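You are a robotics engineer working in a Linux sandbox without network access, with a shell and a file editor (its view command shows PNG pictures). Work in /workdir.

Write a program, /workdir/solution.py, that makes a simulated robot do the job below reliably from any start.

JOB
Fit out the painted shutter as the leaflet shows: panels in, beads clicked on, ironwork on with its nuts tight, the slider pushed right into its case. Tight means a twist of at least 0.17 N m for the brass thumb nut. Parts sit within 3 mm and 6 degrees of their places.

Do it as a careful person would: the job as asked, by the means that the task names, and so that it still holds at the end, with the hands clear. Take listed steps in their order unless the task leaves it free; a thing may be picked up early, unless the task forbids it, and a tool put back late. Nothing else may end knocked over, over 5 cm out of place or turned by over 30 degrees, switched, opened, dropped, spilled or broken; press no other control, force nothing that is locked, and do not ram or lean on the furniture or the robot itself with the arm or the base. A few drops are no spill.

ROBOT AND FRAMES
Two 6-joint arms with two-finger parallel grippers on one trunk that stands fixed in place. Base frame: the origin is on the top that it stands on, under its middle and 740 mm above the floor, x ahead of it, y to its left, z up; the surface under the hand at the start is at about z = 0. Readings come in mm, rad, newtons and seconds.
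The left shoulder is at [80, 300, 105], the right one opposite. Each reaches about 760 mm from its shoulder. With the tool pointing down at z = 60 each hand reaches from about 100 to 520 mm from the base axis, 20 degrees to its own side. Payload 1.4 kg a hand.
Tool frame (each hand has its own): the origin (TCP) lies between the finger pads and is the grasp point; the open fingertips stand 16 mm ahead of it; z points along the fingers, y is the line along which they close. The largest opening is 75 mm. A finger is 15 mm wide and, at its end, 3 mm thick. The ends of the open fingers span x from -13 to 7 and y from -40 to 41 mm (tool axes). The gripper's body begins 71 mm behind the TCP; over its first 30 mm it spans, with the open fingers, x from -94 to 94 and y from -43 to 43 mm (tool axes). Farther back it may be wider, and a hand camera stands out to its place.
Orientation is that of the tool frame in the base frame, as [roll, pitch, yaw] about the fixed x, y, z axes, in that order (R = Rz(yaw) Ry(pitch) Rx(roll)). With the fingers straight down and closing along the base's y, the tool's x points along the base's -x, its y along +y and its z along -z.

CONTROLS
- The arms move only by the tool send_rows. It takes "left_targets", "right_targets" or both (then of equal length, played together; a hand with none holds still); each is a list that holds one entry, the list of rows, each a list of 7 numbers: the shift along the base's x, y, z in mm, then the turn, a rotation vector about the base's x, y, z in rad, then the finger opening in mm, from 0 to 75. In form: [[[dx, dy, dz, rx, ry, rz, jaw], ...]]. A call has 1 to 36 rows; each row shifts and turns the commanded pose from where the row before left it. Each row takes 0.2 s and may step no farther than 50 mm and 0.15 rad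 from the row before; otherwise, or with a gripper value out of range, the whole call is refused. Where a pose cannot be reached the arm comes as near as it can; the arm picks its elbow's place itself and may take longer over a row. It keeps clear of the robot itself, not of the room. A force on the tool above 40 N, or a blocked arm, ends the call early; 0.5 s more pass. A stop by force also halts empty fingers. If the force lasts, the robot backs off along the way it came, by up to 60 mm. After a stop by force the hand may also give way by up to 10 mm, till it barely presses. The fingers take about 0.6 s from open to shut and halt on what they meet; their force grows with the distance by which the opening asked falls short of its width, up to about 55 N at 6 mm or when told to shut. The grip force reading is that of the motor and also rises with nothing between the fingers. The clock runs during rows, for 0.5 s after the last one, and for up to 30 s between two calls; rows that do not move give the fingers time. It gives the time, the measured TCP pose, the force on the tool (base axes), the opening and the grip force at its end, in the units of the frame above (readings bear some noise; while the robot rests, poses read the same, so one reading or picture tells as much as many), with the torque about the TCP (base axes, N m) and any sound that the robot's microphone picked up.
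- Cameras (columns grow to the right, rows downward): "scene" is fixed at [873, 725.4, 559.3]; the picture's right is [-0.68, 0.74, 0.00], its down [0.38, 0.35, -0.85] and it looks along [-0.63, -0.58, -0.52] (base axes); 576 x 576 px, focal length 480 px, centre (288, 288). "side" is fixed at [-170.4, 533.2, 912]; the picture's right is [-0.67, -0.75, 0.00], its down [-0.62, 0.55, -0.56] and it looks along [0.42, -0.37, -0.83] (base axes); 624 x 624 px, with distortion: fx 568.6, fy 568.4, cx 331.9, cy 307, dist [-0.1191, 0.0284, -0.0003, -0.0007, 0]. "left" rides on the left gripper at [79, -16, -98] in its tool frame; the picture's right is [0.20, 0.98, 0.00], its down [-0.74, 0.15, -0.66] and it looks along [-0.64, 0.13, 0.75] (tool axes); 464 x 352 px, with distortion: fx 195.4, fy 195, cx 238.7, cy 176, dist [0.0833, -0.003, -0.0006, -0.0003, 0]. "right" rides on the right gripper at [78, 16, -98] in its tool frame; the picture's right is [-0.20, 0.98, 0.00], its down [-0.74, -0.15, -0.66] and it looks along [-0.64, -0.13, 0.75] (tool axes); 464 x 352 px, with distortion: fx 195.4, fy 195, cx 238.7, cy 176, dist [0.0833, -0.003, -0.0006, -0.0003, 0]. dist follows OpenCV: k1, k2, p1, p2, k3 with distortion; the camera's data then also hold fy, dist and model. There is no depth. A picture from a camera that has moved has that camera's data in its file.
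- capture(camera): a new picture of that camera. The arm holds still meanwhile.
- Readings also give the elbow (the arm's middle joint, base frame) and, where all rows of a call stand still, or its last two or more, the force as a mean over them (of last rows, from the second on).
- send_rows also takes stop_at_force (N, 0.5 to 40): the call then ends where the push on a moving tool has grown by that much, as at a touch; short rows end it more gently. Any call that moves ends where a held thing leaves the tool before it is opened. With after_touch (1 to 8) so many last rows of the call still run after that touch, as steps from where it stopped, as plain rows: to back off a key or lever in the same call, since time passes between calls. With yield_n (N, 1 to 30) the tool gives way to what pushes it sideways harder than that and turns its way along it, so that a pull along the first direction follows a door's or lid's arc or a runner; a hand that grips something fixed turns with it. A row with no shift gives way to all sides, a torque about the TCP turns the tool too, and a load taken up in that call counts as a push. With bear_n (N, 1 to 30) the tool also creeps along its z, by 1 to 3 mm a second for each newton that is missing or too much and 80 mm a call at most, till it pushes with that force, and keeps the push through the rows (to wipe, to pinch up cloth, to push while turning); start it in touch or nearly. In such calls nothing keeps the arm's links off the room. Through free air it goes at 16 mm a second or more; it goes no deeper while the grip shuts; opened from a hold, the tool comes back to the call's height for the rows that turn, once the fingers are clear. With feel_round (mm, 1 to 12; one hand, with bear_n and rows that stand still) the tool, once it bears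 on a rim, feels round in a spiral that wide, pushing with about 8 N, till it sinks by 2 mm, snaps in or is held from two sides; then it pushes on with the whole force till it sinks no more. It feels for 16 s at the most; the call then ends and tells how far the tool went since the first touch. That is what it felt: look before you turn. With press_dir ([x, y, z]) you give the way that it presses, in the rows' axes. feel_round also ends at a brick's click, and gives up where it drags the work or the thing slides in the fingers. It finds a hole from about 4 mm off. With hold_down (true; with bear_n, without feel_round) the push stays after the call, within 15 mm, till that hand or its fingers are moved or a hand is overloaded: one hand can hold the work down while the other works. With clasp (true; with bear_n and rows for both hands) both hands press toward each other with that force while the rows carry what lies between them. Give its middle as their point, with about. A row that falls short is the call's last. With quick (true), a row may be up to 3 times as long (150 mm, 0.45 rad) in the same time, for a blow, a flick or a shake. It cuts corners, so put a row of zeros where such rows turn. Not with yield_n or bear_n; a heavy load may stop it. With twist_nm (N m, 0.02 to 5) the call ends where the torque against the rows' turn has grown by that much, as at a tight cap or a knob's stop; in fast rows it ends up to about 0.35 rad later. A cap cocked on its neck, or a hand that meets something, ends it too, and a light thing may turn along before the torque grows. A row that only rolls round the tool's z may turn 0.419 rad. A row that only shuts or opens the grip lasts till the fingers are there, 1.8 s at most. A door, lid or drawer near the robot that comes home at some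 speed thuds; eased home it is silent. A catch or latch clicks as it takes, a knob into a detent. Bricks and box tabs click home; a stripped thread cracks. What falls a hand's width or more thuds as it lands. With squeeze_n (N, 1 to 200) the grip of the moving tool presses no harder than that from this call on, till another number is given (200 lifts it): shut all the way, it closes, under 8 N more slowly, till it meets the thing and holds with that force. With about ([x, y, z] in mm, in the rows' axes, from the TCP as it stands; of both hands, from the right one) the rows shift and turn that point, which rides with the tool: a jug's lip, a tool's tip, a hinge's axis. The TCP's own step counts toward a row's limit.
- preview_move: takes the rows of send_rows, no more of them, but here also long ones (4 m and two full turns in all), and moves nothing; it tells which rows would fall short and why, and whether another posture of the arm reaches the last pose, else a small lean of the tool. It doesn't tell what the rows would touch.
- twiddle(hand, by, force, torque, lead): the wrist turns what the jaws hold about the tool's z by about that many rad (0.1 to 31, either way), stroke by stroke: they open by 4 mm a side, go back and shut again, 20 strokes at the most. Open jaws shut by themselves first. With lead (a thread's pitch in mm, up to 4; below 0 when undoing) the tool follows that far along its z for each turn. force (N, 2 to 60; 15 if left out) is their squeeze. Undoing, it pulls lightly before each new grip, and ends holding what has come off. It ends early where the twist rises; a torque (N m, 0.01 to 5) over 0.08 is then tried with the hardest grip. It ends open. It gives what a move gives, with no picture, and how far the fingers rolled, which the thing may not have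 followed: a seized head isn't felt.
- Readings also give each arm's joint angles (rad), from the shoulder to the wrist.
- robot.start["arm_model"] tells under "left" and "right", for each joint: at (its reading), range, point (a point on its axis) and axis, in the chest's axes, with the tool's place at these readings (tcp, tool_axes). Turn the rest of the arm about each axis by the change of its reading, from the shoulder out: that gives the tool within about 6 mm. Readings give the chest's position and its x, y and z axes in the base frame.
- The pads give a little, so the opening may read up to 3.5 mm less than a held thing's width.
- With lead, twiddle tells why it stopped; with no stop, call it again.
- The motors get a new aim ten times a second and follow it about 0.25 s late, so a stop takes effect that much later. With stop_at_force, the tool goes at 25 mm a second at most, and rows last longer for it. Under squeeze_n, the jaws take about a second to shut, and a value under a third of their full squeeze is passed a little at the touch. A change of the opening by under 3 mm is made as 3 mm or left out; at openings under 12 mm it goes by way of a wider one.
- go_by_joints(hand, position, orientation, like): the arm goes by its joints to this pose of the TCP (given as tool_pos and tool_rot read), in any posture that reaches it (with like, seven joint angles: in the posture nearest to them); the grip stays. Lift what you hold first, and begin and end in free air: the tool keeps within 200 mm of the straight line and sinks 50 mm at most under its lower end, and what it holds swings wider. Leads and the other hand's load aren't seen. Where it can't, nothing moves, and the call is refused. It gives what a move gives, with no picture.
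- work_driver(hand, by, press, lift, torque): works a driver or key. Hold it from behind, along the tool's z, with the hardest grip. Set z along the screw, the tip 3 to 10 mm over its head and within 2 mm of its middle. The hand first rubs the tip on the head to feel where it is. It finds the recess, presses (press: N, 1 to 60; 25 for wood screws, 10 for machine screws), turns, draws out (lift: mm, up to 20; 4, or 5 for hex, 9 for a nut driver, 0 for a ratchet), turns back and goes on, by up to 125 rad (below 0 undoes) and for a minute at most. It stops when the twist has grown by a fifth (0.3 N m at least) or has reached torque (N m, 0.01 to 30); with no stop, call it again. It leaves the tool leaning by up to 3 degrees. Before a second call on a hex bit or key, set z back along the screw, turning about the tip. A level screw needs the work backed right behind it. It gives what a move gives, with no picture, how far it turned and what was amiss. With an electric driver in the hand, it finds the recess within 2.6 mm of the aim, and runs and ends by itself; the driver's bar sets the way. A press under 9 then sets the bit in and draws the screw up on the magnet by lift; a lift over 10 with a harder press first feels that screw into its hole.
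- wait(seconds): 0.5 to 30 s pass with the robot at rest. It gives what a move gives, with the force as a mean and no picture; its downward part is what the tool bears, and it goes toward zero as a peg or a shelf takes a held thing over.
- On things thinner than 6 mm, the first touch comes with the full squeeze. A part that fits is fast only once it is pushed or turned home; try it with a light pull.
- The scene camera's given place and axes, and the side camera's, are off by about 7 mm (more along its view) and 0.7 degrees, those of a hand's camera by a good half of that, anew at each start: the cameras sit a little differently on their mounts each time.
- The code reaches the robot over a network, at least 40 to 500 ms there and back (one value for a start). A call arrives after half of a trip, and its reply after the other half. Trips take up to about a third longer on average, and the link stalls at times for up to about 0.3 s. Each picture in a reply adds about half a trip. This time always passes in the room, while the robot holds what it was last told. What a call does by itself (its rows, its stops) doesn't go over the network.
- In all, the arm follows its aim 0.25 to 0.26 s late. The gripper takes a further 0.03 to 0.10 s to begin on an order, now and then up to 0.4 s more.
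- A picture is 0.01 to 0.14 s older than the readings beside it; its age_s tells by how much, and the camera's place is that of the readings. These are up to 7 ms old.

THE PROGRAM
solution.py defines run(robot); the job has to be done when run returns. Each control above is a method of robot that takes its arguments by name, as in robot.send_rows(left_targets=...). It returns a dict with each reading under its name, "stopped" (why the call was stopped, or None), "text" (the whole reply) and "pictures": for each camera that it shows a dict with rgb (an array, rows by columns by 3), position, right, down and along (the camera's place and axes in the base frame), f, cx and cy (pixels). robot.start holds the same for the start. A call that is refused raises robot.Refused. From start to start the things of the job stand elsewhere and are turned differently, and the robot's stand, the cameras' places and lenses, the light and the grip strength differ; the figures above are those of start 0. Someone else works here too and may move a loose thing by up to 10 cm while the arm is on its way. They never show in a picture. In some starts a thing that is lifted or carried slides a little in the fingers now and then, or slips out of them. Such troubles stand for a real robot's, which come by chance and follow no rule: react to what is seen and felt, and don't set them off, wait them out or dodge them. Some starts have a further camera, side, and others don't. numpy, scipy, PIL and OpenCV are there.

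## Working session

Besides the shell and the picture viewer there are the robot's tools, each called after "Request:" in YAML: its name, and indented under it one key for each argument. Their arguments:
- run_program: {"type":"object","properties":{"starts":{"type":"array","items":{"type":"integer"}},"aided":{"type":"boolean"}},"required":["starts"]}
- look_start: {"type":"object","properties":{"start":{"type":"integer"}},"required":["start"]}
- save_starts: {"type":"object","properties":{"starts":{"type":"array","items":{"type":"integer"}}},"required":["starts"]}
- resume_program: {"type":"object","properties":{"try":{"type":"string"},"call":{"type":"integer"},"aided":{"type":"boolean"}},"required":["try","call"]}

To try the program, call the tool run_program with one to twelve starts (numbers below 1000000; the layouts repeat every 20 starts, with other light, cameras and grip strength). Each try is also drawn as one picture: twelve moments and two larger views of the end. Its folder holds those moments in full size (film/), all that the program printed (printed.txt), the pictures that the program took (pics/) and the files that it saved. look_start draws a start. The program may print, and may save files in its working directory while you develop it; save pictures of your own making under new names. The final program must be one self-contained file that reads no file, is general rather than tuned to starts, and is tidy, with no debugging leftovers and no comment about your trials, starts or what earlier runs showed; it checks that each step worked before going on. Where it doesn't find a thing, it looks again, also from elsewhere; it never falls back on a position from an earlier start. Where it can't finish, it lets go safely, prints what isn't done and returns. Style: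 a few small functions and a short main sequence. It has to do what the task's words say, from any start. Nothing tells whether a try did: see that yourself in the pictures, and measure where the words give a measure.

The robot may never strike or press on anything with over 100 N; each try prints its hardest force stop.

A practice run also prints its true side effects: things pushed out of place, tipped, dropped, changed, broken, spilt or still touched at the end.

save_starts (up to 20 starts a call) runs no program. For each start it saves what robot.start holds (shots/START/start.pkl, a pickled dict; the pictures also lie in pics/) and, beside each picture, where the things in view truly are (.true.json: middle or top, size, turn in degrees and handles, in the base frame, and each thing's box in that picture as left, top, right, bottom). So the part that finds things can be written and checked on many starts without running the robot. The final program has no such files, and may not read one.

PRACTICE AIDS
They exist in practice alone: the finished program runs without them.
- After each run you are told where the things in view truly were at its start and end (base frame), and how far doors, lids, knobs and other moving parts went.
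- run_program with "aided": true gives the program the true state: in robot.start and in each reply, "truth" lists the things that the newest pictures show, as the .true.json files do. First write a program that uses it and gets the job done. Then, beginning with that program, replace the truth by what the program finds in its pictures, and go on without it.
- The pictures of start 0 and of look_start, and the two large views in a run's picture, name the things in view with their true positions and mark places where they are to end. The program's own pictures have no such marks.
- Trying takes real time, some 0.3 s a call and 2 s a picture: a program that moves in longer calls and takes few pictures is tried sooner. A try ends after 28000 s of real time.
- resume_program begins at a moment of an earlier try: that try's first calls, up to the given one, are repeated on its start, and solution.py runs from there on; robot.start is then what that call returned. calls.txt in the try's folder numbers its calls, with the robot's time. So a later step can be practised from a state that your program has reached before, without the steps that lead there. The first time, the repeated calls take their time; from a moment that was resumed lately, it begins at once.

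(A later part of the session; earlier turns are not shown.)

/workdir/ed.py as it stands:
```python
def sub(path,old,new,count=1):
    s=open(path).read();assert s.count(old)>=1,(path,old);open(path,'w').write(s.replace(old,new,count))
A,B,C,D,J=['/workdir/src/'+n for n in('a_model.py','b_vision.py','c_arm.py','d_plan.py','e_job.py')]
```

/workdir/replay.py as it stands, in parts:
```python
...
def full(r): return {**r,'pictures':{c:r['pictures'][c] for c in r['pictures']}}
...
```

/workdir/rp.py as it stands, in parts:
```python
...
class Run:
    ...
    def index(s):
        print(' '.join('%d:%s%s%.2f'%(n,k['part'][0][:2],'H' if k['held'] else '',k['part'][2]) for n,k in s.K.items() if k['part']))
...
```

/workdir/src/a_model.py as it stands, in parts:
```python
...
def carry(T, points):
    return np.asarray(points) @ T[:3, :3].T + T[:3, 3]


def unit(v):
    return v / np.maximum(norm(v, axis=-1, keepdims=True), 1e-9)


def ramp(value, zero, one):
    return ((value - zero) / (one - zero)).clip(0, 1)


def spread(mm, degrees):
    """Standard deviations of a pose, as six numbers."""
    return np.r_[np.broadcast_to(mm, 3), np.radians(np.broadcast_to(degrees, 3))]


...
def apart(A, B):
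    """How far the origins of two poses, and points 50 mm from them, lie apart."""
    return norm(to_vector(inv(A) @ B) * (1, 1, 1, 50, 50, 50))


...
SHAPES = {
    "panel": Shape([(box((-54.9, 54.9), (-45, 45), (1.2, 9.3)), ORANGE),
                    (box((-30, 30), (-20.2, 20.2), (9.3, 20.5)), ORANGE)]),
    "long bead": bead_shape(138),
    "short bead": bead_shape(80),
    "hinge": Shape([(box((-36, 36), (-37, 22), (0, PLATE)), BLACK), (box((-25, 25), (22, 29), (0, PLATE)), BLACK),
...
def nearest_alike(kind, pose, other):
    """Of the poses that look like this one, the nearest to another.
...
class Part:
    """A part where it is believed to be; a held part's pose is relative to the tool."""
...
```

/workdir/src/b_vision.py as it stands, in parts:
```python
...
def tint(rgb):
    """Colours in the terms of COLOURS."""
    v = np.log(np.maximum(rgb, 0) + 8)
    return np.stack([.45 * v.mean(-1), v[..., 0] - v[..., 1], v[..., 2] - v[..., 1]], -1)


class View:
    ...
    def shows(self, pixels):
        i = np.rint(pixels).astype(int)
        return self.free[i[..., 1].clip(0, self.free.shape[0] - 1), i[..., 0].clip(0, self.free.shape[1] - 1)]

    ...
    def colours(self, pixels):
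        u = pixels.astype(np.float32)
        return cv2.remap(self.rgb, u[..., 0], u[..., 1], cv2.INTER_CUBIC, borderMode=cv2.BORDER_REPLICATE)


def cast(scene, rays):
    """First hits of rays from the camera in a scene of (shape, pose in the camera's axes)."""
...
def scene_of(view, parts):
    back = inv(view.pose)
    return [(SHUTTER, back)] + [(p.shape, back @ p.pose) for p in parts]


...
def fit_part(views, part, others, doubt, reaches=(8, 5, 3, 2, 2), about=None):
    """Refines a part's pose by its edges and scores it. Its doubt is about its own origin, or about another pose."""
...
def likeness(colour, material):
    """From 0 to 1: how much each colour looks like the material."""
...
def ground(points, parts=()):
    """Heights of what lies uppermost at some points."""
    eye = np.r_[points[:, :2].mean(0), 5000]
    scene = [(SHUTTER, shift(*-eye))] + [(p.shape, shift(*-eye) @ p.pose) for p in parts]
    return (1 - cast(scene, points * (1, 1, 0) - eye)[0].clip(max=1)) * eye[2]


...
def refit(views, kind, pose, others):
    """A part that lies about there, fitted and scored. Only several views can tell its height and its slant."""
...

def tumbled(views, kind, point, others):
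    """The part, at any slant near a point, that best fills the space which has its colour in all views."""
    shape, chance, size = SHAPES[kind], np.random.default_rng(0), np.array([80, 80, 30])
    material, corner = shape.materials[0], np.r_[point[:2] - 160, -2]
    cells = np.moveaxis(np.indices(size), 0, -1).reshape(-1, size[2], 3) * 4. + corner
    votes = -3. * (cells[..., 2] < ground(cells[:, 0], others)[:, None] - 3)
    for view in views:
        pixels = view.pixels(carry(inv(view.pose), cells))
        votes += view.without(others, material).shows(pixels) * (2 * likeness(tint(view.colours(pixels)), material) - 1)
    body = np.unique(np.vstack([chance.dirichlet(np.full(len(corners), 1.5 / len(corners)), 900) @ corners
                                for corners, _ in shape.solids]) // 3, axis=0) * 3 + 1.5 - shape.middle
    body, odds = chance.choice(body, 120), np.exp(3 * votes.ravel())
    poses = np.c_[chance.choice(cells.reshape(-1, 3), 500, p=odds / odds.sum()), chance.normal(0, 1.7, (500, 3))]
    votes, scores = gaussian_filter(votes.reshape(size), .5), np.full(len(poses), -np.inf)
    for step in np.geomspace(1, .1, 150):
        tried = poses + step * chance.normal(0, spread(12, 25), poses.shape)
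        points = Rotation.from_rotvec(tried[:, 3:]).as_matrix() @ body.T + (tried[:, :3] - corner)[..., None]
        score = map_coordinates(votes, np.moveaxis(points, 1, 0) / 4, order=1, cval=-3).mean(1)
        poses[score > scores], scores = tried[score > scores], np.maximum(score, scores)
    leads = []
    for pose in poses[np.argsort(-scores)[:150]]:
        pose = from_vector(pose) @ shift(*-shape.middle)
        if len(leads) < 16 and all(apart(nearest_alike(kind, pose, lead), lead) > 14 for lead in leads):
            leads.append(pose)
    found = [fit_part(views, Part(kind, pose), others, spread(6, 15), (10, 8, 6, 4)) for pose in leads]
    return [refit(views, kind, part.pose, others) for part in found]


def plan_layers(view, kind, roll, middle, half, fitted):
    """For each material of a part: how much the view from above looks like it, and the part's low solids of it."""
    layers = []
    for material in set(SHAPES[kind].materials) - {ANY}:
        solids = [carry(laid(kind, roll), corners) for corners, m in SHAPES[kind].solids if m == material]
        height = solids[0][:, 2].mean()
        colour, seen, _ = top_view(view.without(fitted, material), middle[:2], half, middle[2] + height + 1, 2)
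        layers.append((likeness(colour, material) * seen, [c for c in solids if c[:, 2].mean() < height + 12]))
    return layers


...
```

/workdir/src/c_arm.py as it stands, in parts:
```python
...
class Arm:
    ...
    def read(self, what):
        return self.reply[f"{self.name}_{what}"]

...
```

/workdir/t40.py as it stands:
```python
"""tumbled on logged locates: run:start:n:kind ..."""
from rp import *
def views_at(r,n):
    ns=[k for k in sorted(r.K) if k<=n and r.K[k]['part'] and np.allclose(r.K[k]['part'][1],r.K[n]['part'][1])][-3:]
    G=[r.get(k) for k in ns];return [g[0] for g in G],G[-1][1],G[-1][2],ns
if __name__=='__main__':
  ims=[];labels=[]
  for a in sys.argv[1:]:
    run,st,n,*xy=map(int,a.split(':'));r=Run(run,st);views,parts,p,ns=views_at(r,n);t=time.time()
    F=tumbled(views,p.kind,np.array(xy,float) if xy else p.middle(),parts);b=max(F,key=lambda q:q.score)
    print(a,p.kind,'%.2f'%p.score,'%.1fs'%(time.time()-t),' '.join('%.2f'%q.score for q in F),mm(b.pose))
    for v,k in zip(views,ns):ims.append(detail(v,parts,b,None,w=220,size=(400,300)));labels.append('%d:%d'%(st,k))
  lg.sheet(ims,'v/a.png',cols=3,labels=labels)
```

View /workdir/v/a.png

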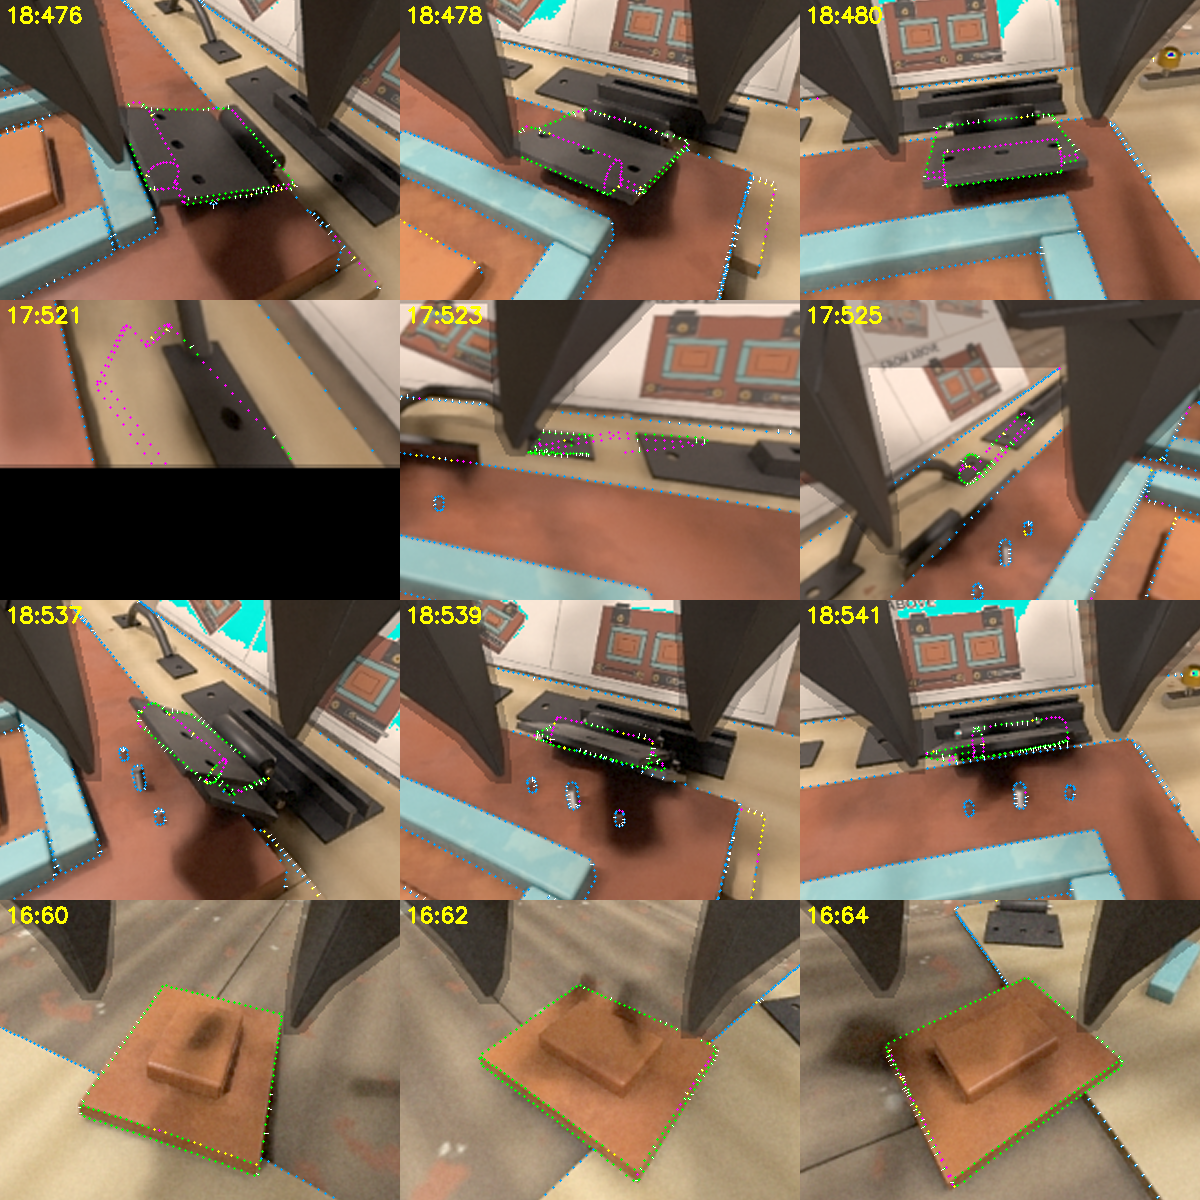

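```bash
cd /workdir && python - <<'E'
from ed import *
s=open(B).read();a=s.index('def tumbled(');b=s.index('def plan_layers(')
s=s[:a]+'''def coverage(views, shape, point, others):
    """A function that tells, for poses of a shape near a point, how much of its colour they cover in the views."""
    chance, corner = np.random.default_rng(0), np.r_[point[:2] - 140, -10]
    cells = np.moveaxis(np.indices((70, 70, 28)), 0, -1) * 4. + corner
    columns, votes = cells.reshape(-1, 28, 3), []
    buried = (ground(columns[:, 0], others).reshape(70, 70, 1) - cells[..., 2]).clip(-8, 8)
    for view in views:
        there = carry(inv(view.pose), columns)
        pixels, scene = view.pixels(there), scene_of(view, others)
        seen = view.shows(pixels) & np.stack([cast(scene, there[:, k])[0] > .98 for k in range(28)], 1)
        votes.append((seen * (2 * likeness(tint(view.colours(pixels)), shape.materials[0]) - 1)).reshape(buried.shape))
    body = np.vstack([chance.dirichlet(np.full(len(c), 1.5 / len(c)), 3000) @ c for c, _ in shape.solids])
    areas = [len(np.unique(np.delete(body, axis, 1) // 3, axis=0)) for axis in range(3)]
    body = chance.choice(body[np.unique(body // 5, axis=0, return_index=True)[1]], 100)

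    def covered(poses):
        points = np.moveaxis(poses[:, :3, :3] @ body.T + poses[:, :3, 3:] - corner[:, None], 1, 0) / 4
        total = -sum(areas) * map_coordinates(buried, points, order=1, cval=8).clip(0).mean(1)
        for view, vote in zip(views, votes):
            sight = unit(view.pose[:3, 3] - poses[:, :3, 3])[:, None] @ poses[:, :3, :3]
            total += abs(sight[:, 0]) @ areas * map_coordinates(vote, points, order=1).mean(1)
        return total

    return covered


def tumbled(views, kind, point, others):
    """The part, at any slant near a point, that best explains the views; found by many random climbs."""
    shape, chance = SHAPES[kind], np.random.default_rng(0)
    covered = coverage(views, shape, point, others)
    state = np.c_[chance.uniform(-100, 100, (600, 3)) * (1, 1, .25) + (*point[:2], 30), chance.normal(0, (1, 1, 2), (600, 3))]
    poses, scores = np.tile(np.eye(4), (600, 1, 1)), np.full(600, -np.inf)
    for k, step in enumerate(np.geomspace(1.5, .1, 120)):
        tried, moved = state + step * chance.normal(0, spread(12, 20), state.shape), poses.copy()
        moved[:, :3, :3] = Rotation.from_rotvec(tried[:, 3:]).as_matrix()
        moved[:, :3, 3] = tried[:, :3] - moved[:, :3, :3] @ shape.middle
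        score = covered(moved)
        better = score > scores
        state[better], poses[better], scores[better] = tried[better], moved[better], score[better]
        if k == 20:    # all go on from the best spots, each in its own turn
            state[:, :3], scores[:] = chance.choice(state[np.argsort(-scores)[:20], :3], 600), -np.inf
    leads = []
    for pose in poses[np.argsort(-scores)[:300]]:
        if len(leads) < 16 and all(apart(nearest_alike(kind, pose, lead), lead) > 16 for lead in leads):
            leads.append(pose)
    found = [fit_part(views, Part(kind, pose), others, spread(5, 10), (8, 6, 4)) for pose in leads]
    found = [refit(views, kind, part.pose, others) for part in found]
    for part, share in zip(found, covered(np.array([p.pose for p in found])) / max(scores.max(), 1)):
        part.score *= ramp(share, .3, .85)
        part.share = share
    return found


'''+s[b:]
open(B,'w').write(s)
E
sed -i 's/t=time.time()$/t=time.time();views=[v.without(parts,p.shape.materials[0]) for v in views]/; s/.%.2f.%q.score for q in F/"%.2f\/%.1f"%(q.score,q.share) for q in F/' t40.py; python t40.py 10:18:480:103:-125 10:17:525:103:125 10:18:541:103:-125 10:16:64
```

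```text
10:18:480:103:-125 hinge 0.34 9.8s 0.23/0.9 0.32/0.9 0.21/0.9 0.23/0.8 0.24/0.9 0.15/0.8 0.19/0.8 0.16/0.9 0.26/0.8 0.17/0.9 0.20/0.8 0.18/0.9 0.44/0.8 0.23/0.8 0.14/0.8 0.27/0.8 (92.2 -127.6 50.4 -16.9 16.4 -91.2)
10:17:525:103:125 hinge 0.43 6.2s 0.00/-39.9 0.00/-308.4 0.00/-568.3 0.00/-743.7 0.00/-1190.0 0.00/-40.3 0.00/-644.8 0.00/-126.9 0.00/-63.2 0.00/-44.6 0.00/-99.6 0.00/-45.2 0.00/-220.7 0.00/-45.7 0.00/-211.6 0.00/-57.9 (-23.5 222.5 55.4 19.1 73.5 55.3)
10:18:541:103:-125 hinge 0.38 7.2s 0.39/0.9 0.39/0.8 0.21/0.7 0.24/0.7 0.00/-1.3 0.26/0.7 0.22/0.7 0.30/0.8 0.30/0.7 0.26/0.8 0.35/0.8 0.32/0.8 0.22/0.7 0.18/0.6 0.00/0.2 0.28/0.7 (130.7 -123.9 42.8 25.8 20.5 93.5)
10:16:64 panel 0.68 6.9s 0.63/1.0 0.26/0.5 0.53/1.0 0.10/0.7 0.63/1.0 0.12/0.8 0.16/0.7 0.08/0.9 0.11/0.4 0.51/1.0 (30.8 486.4 4.8 -4.4 -3.4 -80.2)
```

View /workdir/v/a.png

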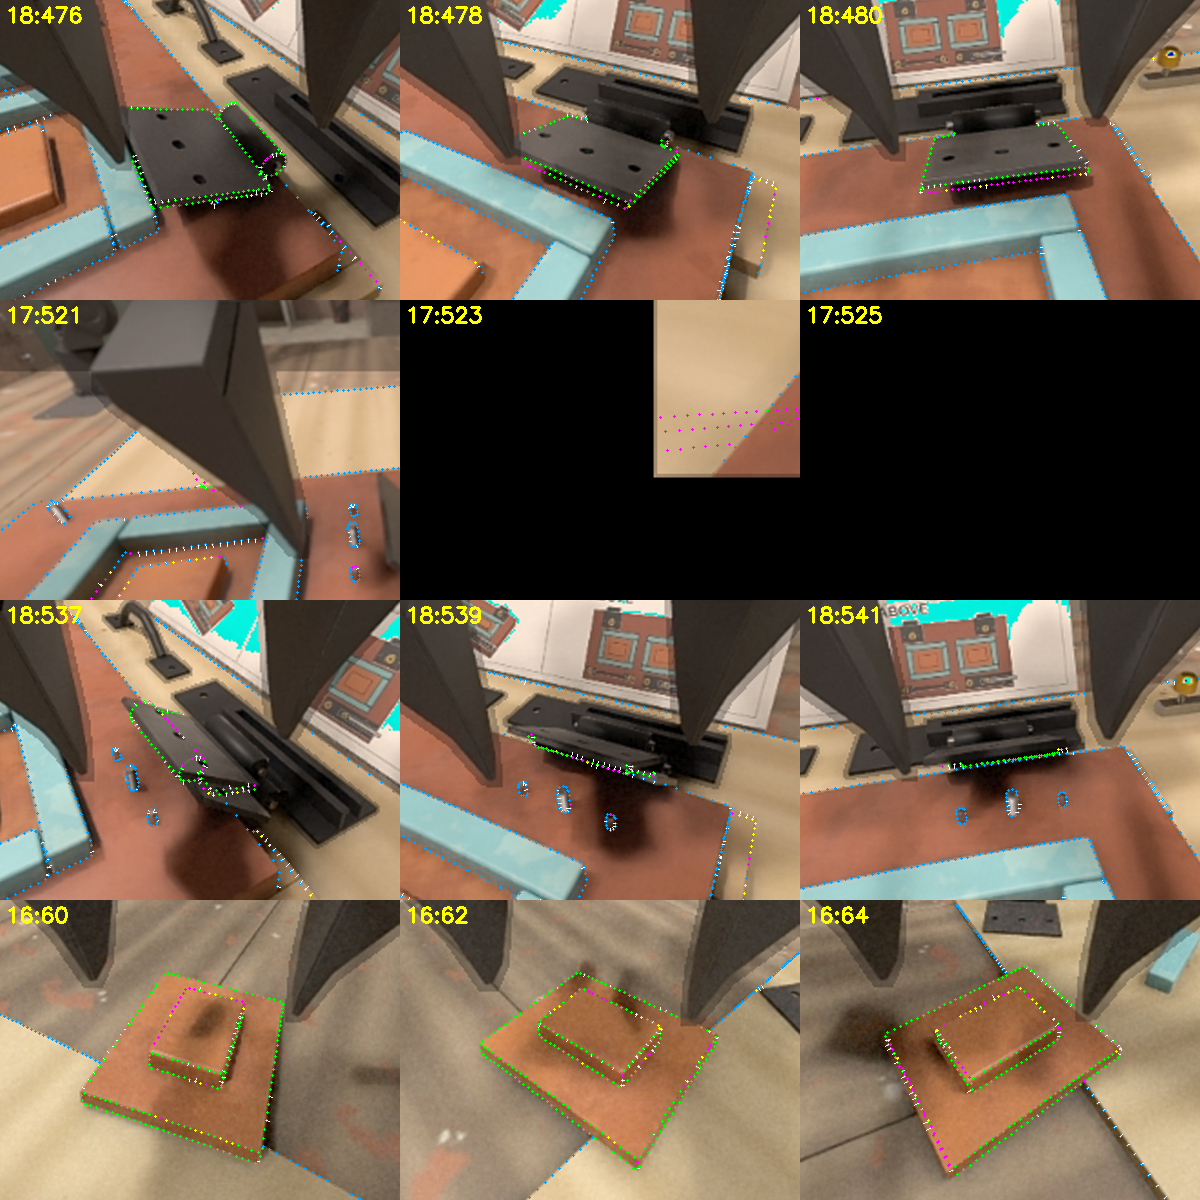

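```bash
cd /workdir && ls && wc -l src/* && cat mk.sh && cat exp/e8.py
```

```text
ba.py
cal.py
cl.py
col.py
ed.py
exp
fing.pkl
fing.py
geo.py
jt.py
kin0.py
lay.py
lg.py
link2log.py
mk.sh
mock.py
ns.py
off.py
ortho.py
pics
replay.py
rp.py
runs
shots
solution.py
src
st.py
start0
sy.sh
t1.py
t10.py
t11.py
t12.py
t13.py
t14.py
t15.py
t16.py
t17.py
t18.py
t19.py
t2.py
t20.py
t21.py
t22.py
t23.py
t24.py
t3.py
t30.py
t31.py
t32.py
t33.py
t34.py
t35.py
t35b.py
t36.py
t37.py
t38.py
t39.py
t4.py
t40.py
t5.py
t6.py
t7.py
t8.py
t9.py
tmp
v
vw.py
  267 src/a_model.py
  414 src/b_vision.py
  297 src/c_arm.py
  196 src/d_plan.py
   73 src/dev.py
  449 src/e_job.py
   92 src/vis0.py
 1788 total
#!/bin/sh
cd /workdir; cat src/a_model.py src/b_vision.py src/c_arm.py $(ls src/d_*.py src/e_*.py 2>/dev/null) src/dev.py "$@" > solution.py && python -c "import solution"
def whole(job,R,skip=True):
    for kind,places in STEPS.items():
        for k,place in enumerate(places):
            SNAPS[R.n]=snap(job)
            try: job.fit(kind,place)
            except Trouble as t:
                say('FAILED',kind,k,t);print('FAILED',kind,k,t)
                if not skip:return
                job.free_hand()
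    job.park(job.working);say('END')
def main(R):
    job=Job(R);job.survey()
    say('start',which(R),'missing',[k for k in STEPS if sum(p.kind==k for p in job.parts)<len(STEPS[k])],' '.join('%s%.2f'%(p.kind[:2],p.score) for p in job.parts))
    whole(job,R)
def after_tight(job,arm):
    if which(job.robot) in (0,3) and sum(p.kind=='nut' and p.fitted for p in job.parts)==4:
        say('STRIP',end=' ')
        for _ in range(30):
            arm.play([arm.reading()@turn(2,.03)],0,rest=1,squeeze_n=200);say('%.2f/%.2f'%(-np.dot(arm.read("moment"),arm.reading()[:3,2]),arm.read('tool_rot')[2]),arm.reply.get('heard',''),end=' ')
            if 'crack' in str(arm.sounds) or arm.read('gripper_width')<18:break
        say()
```

```bash
cd /workdir && cat src/a_model.py
```

```text
"""Fits out the painted shutter: panels, beads, ironwork, nuts and slider.

All poses are 4 x 4 matrices in mm, in shutter axes: the origin lies on the bench under the shutter's
middle, x points toward the hinge side, z up. A part's own origin is the middle of its underside, with
x along its length. The hand cameras fit edge models of the shutter and the parts to each picture;
every such fit also refines a model of the arm's errors.
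"""
import copy
import itertools

import cv2
import numpy as np
from numpy.linalg import inv, norm
from scipy.ndimage import gaussian_filter, map_coordinates
from scipy.optimize import linprog
from scipy.spatial import ConvexHull
from scipy.spatial.transform import Rotation

# ---------------------------------------------------------------- poses


def shift(x, y, z):
    T = np.eye(4)
    T[:3, 3] = x, y, z
    return T


def turn(axis, angle):
    T, i, j = np.eye(4), (axis + 1) % 3, (axis + 2) % 3
    T[i, i] = T[j, j] = np.cos(angle)
    T[j, i], T[i, j] = np.sin(angle), -np.sin(angle)
    return T


def spot(x, y, z, degrees=0):
    return shift(x, y, z) @ turn(2, np.radians(degrees))


def from_vector(d):
    T = shift(*d[:3])
    T[:3, :3] = cv2.Rodrigues(np.array(d[3:], float))[0]
    return T


def to_vector(T):
    return np.r_[T[:3, 3], Rotation.from_matrix(T[:3, :3]).as_rotvec()]


def carry(T, points):
    return np.asarray(points) @ T[:3, :3].T + T[:3, 3]


def unit(v):
    return v / np.maximum(norm(v, axis=-1, keepdims=True), 1e-9)


def ramp(value, zero, one):
    return ((value - zero) / (one - zero)).clip(0, 1)


def spread(mm, degrees):
    """Standard deviations of a pose, as six numbers."""
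    return np.r_[np.broadcast_to(mm, 3), np.radians(np.broadcast_to(degrees, 3))]


def heading(T):
    return np.degrees(np.arctan2(T[1, 0], T[0, 0]))


def apart(A, B):
    """How far the origins of two poses, and points 50 mm from them, lie apart."""
    return norm(to_vector(inv(A) @ B) * (1, 1, 1, 50, 50, 50))


# ---------------------------------------------------------------- shapes

ANY, RED, PLY, TEAL, ORANGE, BLACK, BRASS, STEEL, BENCH = range(9)
# Weighted log brightness, log red / green and log blue / green of each material.
COLOURS = np.array([[2.05, .17, -.27], [1.98, .60, -.32], [2.20, .16, -.34], [2.18, -.40, -.03],
                    [2.02, .60, -.60], [1.72, .06, -.06], [1.95, .33, -1.2], [2.05, .08, -.10],
                    [2.05, .18, -.26]])
BOARD_RGB = np.array([157, 133, 92])
BOARD, TOP, PLATE = 9.0, 36.7, 3.0    # heights of the board, of the shutter's face and of an iron plate


def box(xs, ys, zs):
    return np.array(list(itertools.product(xs, ys, zs)), float)


def rod(a, b, radius, sides=16):
    axis = unit(np.subtract(b, a))
    u = unit(np.cross(axis, (0, 1, 0) if abs(axis[1]) < .9 else (1, 0, 0)))
    t = np.arange(sides) * 2 * np.pi / sides
    ring = radius * (1 + 3.3 / sides ** 2) * (np.outer(np.cos(t), u) + np.outer(np.sin(t), np.cross(axis, u)))
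    return np.vstack([ring + a, ring + b])


class Shape:
    """Convex solids, each (corners, material), and upright holes, each (x, y, radius), in its plate."""

    def __init__(self, solids, holes=()):
        self.solids, self.holes = solids, holes
        self.corners = np.vstack([corners for corners, _ in solids])
        self.materials = np.array([material for _, material in solids])
        planes, first, ends, faces = [], [], [], []
        for corners, _ in solids:
            hull = ConvexHull(corners)
            sides, face = np.unique(hull.equations.round(4) + 0., axis=0, return_inverse=True)
            first.append(sum(map(len, planes)))
            planes.append(sides)
            face = face.ravel() + first[-1]
            for (f, k), g in np.ndenumerate(hull.neighbors):
                if g > f and face[f] != face[g]:
                    ends.append(corners[np.delete(hull.simplices[f], k)])
                    faces.append((face[f], face[g]))
        self.planes, self.first = np.vstack(planes), np.array(first)
        self.ends, self.faces = np.array(ends), np.array(faces)
        self.radius = norm(self.corners, axis=1).max()
        self.middle = (self.corners.min(0) + self.corners.max(0)) / 2
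        skin = np.linspace(self.ends[:, 0], self.ends[:, 1], 15).reshape(-1, 3)
        self.skin = skin[np.unique((skin // 9).astype(int), axis=0, return_index=True)[1]]

    def hit(self, eye, rays):
        """Multiple of each ray at which it first meets the shape, and the material and the normal there."""
        slope = (rays @ self.planes[:, :3].T + 1e-12).astype(np.float32)
        t = -(self.planes[:, :3] @ eye + self.planes[:, 3]).astype(np.float32) / slope
        enter = np.maximum.reduceat(np.where(slope < 0, t, -1e9), self.first, 1)
        leave = np.minimum.reduceat(np.where(slope > 0, t, 1e9), self.first, 1)
        enter[(enter > leave) | (enter < 0)] = 1e9
        depth = enter.min(1)
        return depth, self.materials[enter.argmin(1)], self.planes[abs(t - depth[:, None]).argmin(1), :3]

    def distance(self, points):
        heights = (points @ self.planes[:, :3].T + self.planes[:, 3]).astype(np.float32)
        return np.maximum.reduceat(heights, self.first, 1).min(1)


STUDS = [(88.3, 125), (88.3, -125), (-93, 175), (-93, 15), (-93, -45)]
PINS = [(88.3, 151), (88.3, 99), (88.3, -99), (88.3, -151), (-77, -165), (-109, -165)]


def shutter_shape():
    """The frame with its rebates, tongues, studs and pins, on its board on the bench."""
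    solids = []
    for zs, x, y in (((TOP - 10, TOP), 46, 55.8), ((BOARD, TOP - 10), 37.4, 47.4)):
        solids += [(box((s * x, s * 125), (-200, 200), zs), RED) for s in (1, -1)]
        solids += [(box((-x, x), ys, zs), RED) for ys in ((-200, -85 - y), (y - 85, 85 - y), (85 + y, 200))]
    for middle, s in itertools.product((85, -85), (1, -1)):
        solids += [(box((s * 47.6, s * 52.4), (middle - 58.5, middle + 58.5), (TOP, TOP + 4.8)), PLY),
                   (box((-29.7, 29.7), (middle + s * 57.6, middle + s * 62.4), (TOP, TOP + 4.8)), PLY),
                   (box((s * 85, s * 137), (2 * middle, 2.5 * middle), (BOARD, BOARD + 10)), PLY)]
    solids += [(rod((x, y, TOP), (x, y, TOP + 13.5), 2.7, 8), STEEL) for x, y in STUDS]
    solids += [(rod((x, y, TOP), (x, y, TOP + 6.6), 2.1, 8), STEEL) for x, y in PINS]
    return Shape(solids + [(box((-149.7, 229.2), (-449, 449), (0, BOARD)), PLY),
                           (box((-900, 900), (-1500, 1500), (-50, 0)), BENCH)])


def bead_shape(length):
    return Shape([(box((.4 - length / 2, length / 2 - .4), (-8.55, 8.55), (.6, 13.1)), TEAL)])


BOW = [(-57, 0, 6), (-40, 0, 25), (-20, 0, 36.8), (20, 0, 36.8), (40, 0, 25), (57, 0, 6)]
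SHUTTER = shutter_shape()
SHAPES = {
    "panel": Shape([(box((-54.9, 54.9), (-45, 45), (1.2, 9.3)), ORANGE),
                    (box((-30, 30), (-20.2, 20.2), (9.3, 20.5)), ORANGE)]),
    "long bead": bead_shape(138),
    "short bead": bead_shape(80),
    "hinge": Shape([(box((-36, 36), (-37, 22), (0, PLATE)), BLACK), (box((-25, 25), (22, 29), (0, PLATE)), BLACK),
                    (rod((-25, 29.6, 7.6), (25, 29.6, 7.6), 7.3), BLACK)],
                   [(0, -14.8, 3.6), (26, -14.8, 3), (-26, -14.8, 3)]),
    "case": Shape([(box((-84, 84), (-22, 22), (0, 3.4)), BLACK),
                   (box((-29, 84), (-8.6, 8.6), (3.4, 18)), BLACK)],
                  [(-69, 0, 3.7), (51, 16, 3.1), (51, -16, 3.1)]),
    "handle": Shape([(box((s * 52, s * 95), (-13, 13), (0, PLATE)), BLACK) for s in (1, -1)]
                    + [(rod(a, b, 5.1, 12), BLACK) for a, b in zip(BOW, BOW[1:])],
                    [(80, 0, 3.6), (-80, 0, 3.6)]),
    "nut": Shape([(rod((0, 0, 8), (0, 0, 19.6), 11.7, 24), BRASS), (rod((0, 0, 0), (0, 0, 8), 7.5), BRASS),
                  (rod((0, 0, -.1), (0, 0, 19.7), 2.7, 12), ANY)]),
    "slider": Shape([(box((-62, 62), (-5, 5), (0, 10)), STEEL),
                     (np.vstack([rod((-41.5, 0, 20.7), (-41.5, 0, 31), 7.8),
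                                 rod((-41.5, 0, 31), (-41.5, 0, 33.6), 5.2)]), BRASS)]),
}
# The leaflet's steps, in order: each kind of part with its places.
STEPS = {
    "panel": [spot(0, y, TOP - 10, 90) for y in (85, -85)],
    "long bead": [spot(x, y, TOP, 90) for y in (85, -85) for x in (50, -50)],
    "short bead": [spot(0, y, TOP) for y in (-145, -25, 25, 145)],
    "hinge": [spot(103.1, y, TOP, -90) for y in (-125, 125)],
    "case": [spot(-93, -114, TOP, -90)],
    "handle": [spot(-93, 95, TOP, -90)],
    "nut": [spot(x, y, TOP + PLATE) for x, y in STUDS],
    "slider": [spot(-93, -150, TOP + 3.8, -90)],
}
UP, OUTSIDE = np.array([0., 0, 1]), np.array([0., -1, 0])
# For each kind: the side it comes from, how far from its place it first meets something, and how far when it is in.
ENTRIES = {"panel": (UP, 11, 0), "long bead": (UP, 5, 0), "short bead": (UP, 13.5, 0), "hinge": (UP, 13.5, 0),
           "case": (UP, 13.5, 0), "handle": (UP, 13.5, 0), "nut": (UP, 10.5, 4.2), "slider": (OUTSIDE, 110.5, 0)}
TWO_WAY = ("panel", "long bead", "short bead", "handle", "nut")    # alike after half a turn
# The stances in which parts may lie besides upright, as degrees of roll about their x.
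ROLLS = {"long bead": (90, -90, 180), "short bead": (90, -90, 180), "handle": (102,), "nut": (62, 90, 180),
         "slider": (82, -82)}


def rolled(kind, degrees):
    return shift(*SHAPES[kind].middle) @ turn(0, np.radians(degrees)) @ shift(*-SHAPES[kind].middle)


def laid(kind, roll):
    """A part's pose when it is rolled so and touches the level 0."""
    corners = SHAPES[kind].corners
    return shift(0, 0, corners[:, 2].min() - carry(rolled(kind, roll), corners)[:, 2].min()) @ rolled(kind, roll)


def stance(kind, pose):
    """The roll of the stance that is nearest to a pose."""
    return max((0, *ROLLS.get(kind, ())), key=lambda roll: (pose @ rolled(kind, -roll))[2, 2])


def variants(kind, pose):
    """The poses in which a part is the same as in this one."""
    turns = range(0, 360, 20) if kind == "nut" else (0, 180) if kind in TWO_WAY else [0]
    return [pose @ spot(0, 0, 0, degrees) for degrees in turns]


def nearest_alike(kind, pose, other):
    """Of the poses that look like this one, the nearest to another.

    A bead's groove is too faint to see; where all else is even, the bead is taken to have tipped outward.
    """
    alike = variants(kind, pose) + (variants(kind, pose @ rolled(kind, 180)) if "bead" in kind else [])
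    return max(alike, key=lambda p: np.trace(p[:3, :3].T @ other[:3, :3]) + .3 * p[:2, 2] @ unit(p[:2, 3]))


def way_to_go(kind, pose, place):
    """How far a part is from its place along its way in; infinite where it is off that way."""
    out, miss = ENTRIES[kind][0], (pose - place)[:3, 3]
    askew = min(norm(to_vector(inv(p) @ pose)[3:]) for p in variants(kind, place))
    return miss @ out if norm(np.cross(miss, out)) < 4.5 and askew < .25 else np.inf


def entered(kind, pose, place):
    return way_to_go(kind, pose, place) < ENTRIES[kind][1] - 2


class Trouble(Exception):
    """A step did not work out."""


class Part:
    """A part where it is believed to be; a held part's pose is relative to the tool."""

    def __init__(self, kind, pose, score=0.):
        self.kind, self.shape, self.pose, self.score = kind, SHAPES[kind], pose, score
        self.fitted = self.whole = self.sure = self.studied = False

    def middle(self):
        return carry(self.pose, self.shape.middle)

    def level(self):
        return (self.pose @ rolled(self.kind, -stance(self.kind, self.pose)))[2, 2] > np.cos(.04)

    def overlaps(self, other):
        return any(p.shape.distance(carry(inv(p.pose) @ q.pose, .7 * q.shape.skin + .3 * q.shape.middle)).min() < 0
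                   for p, q in ((self, other), (other, self)))
```

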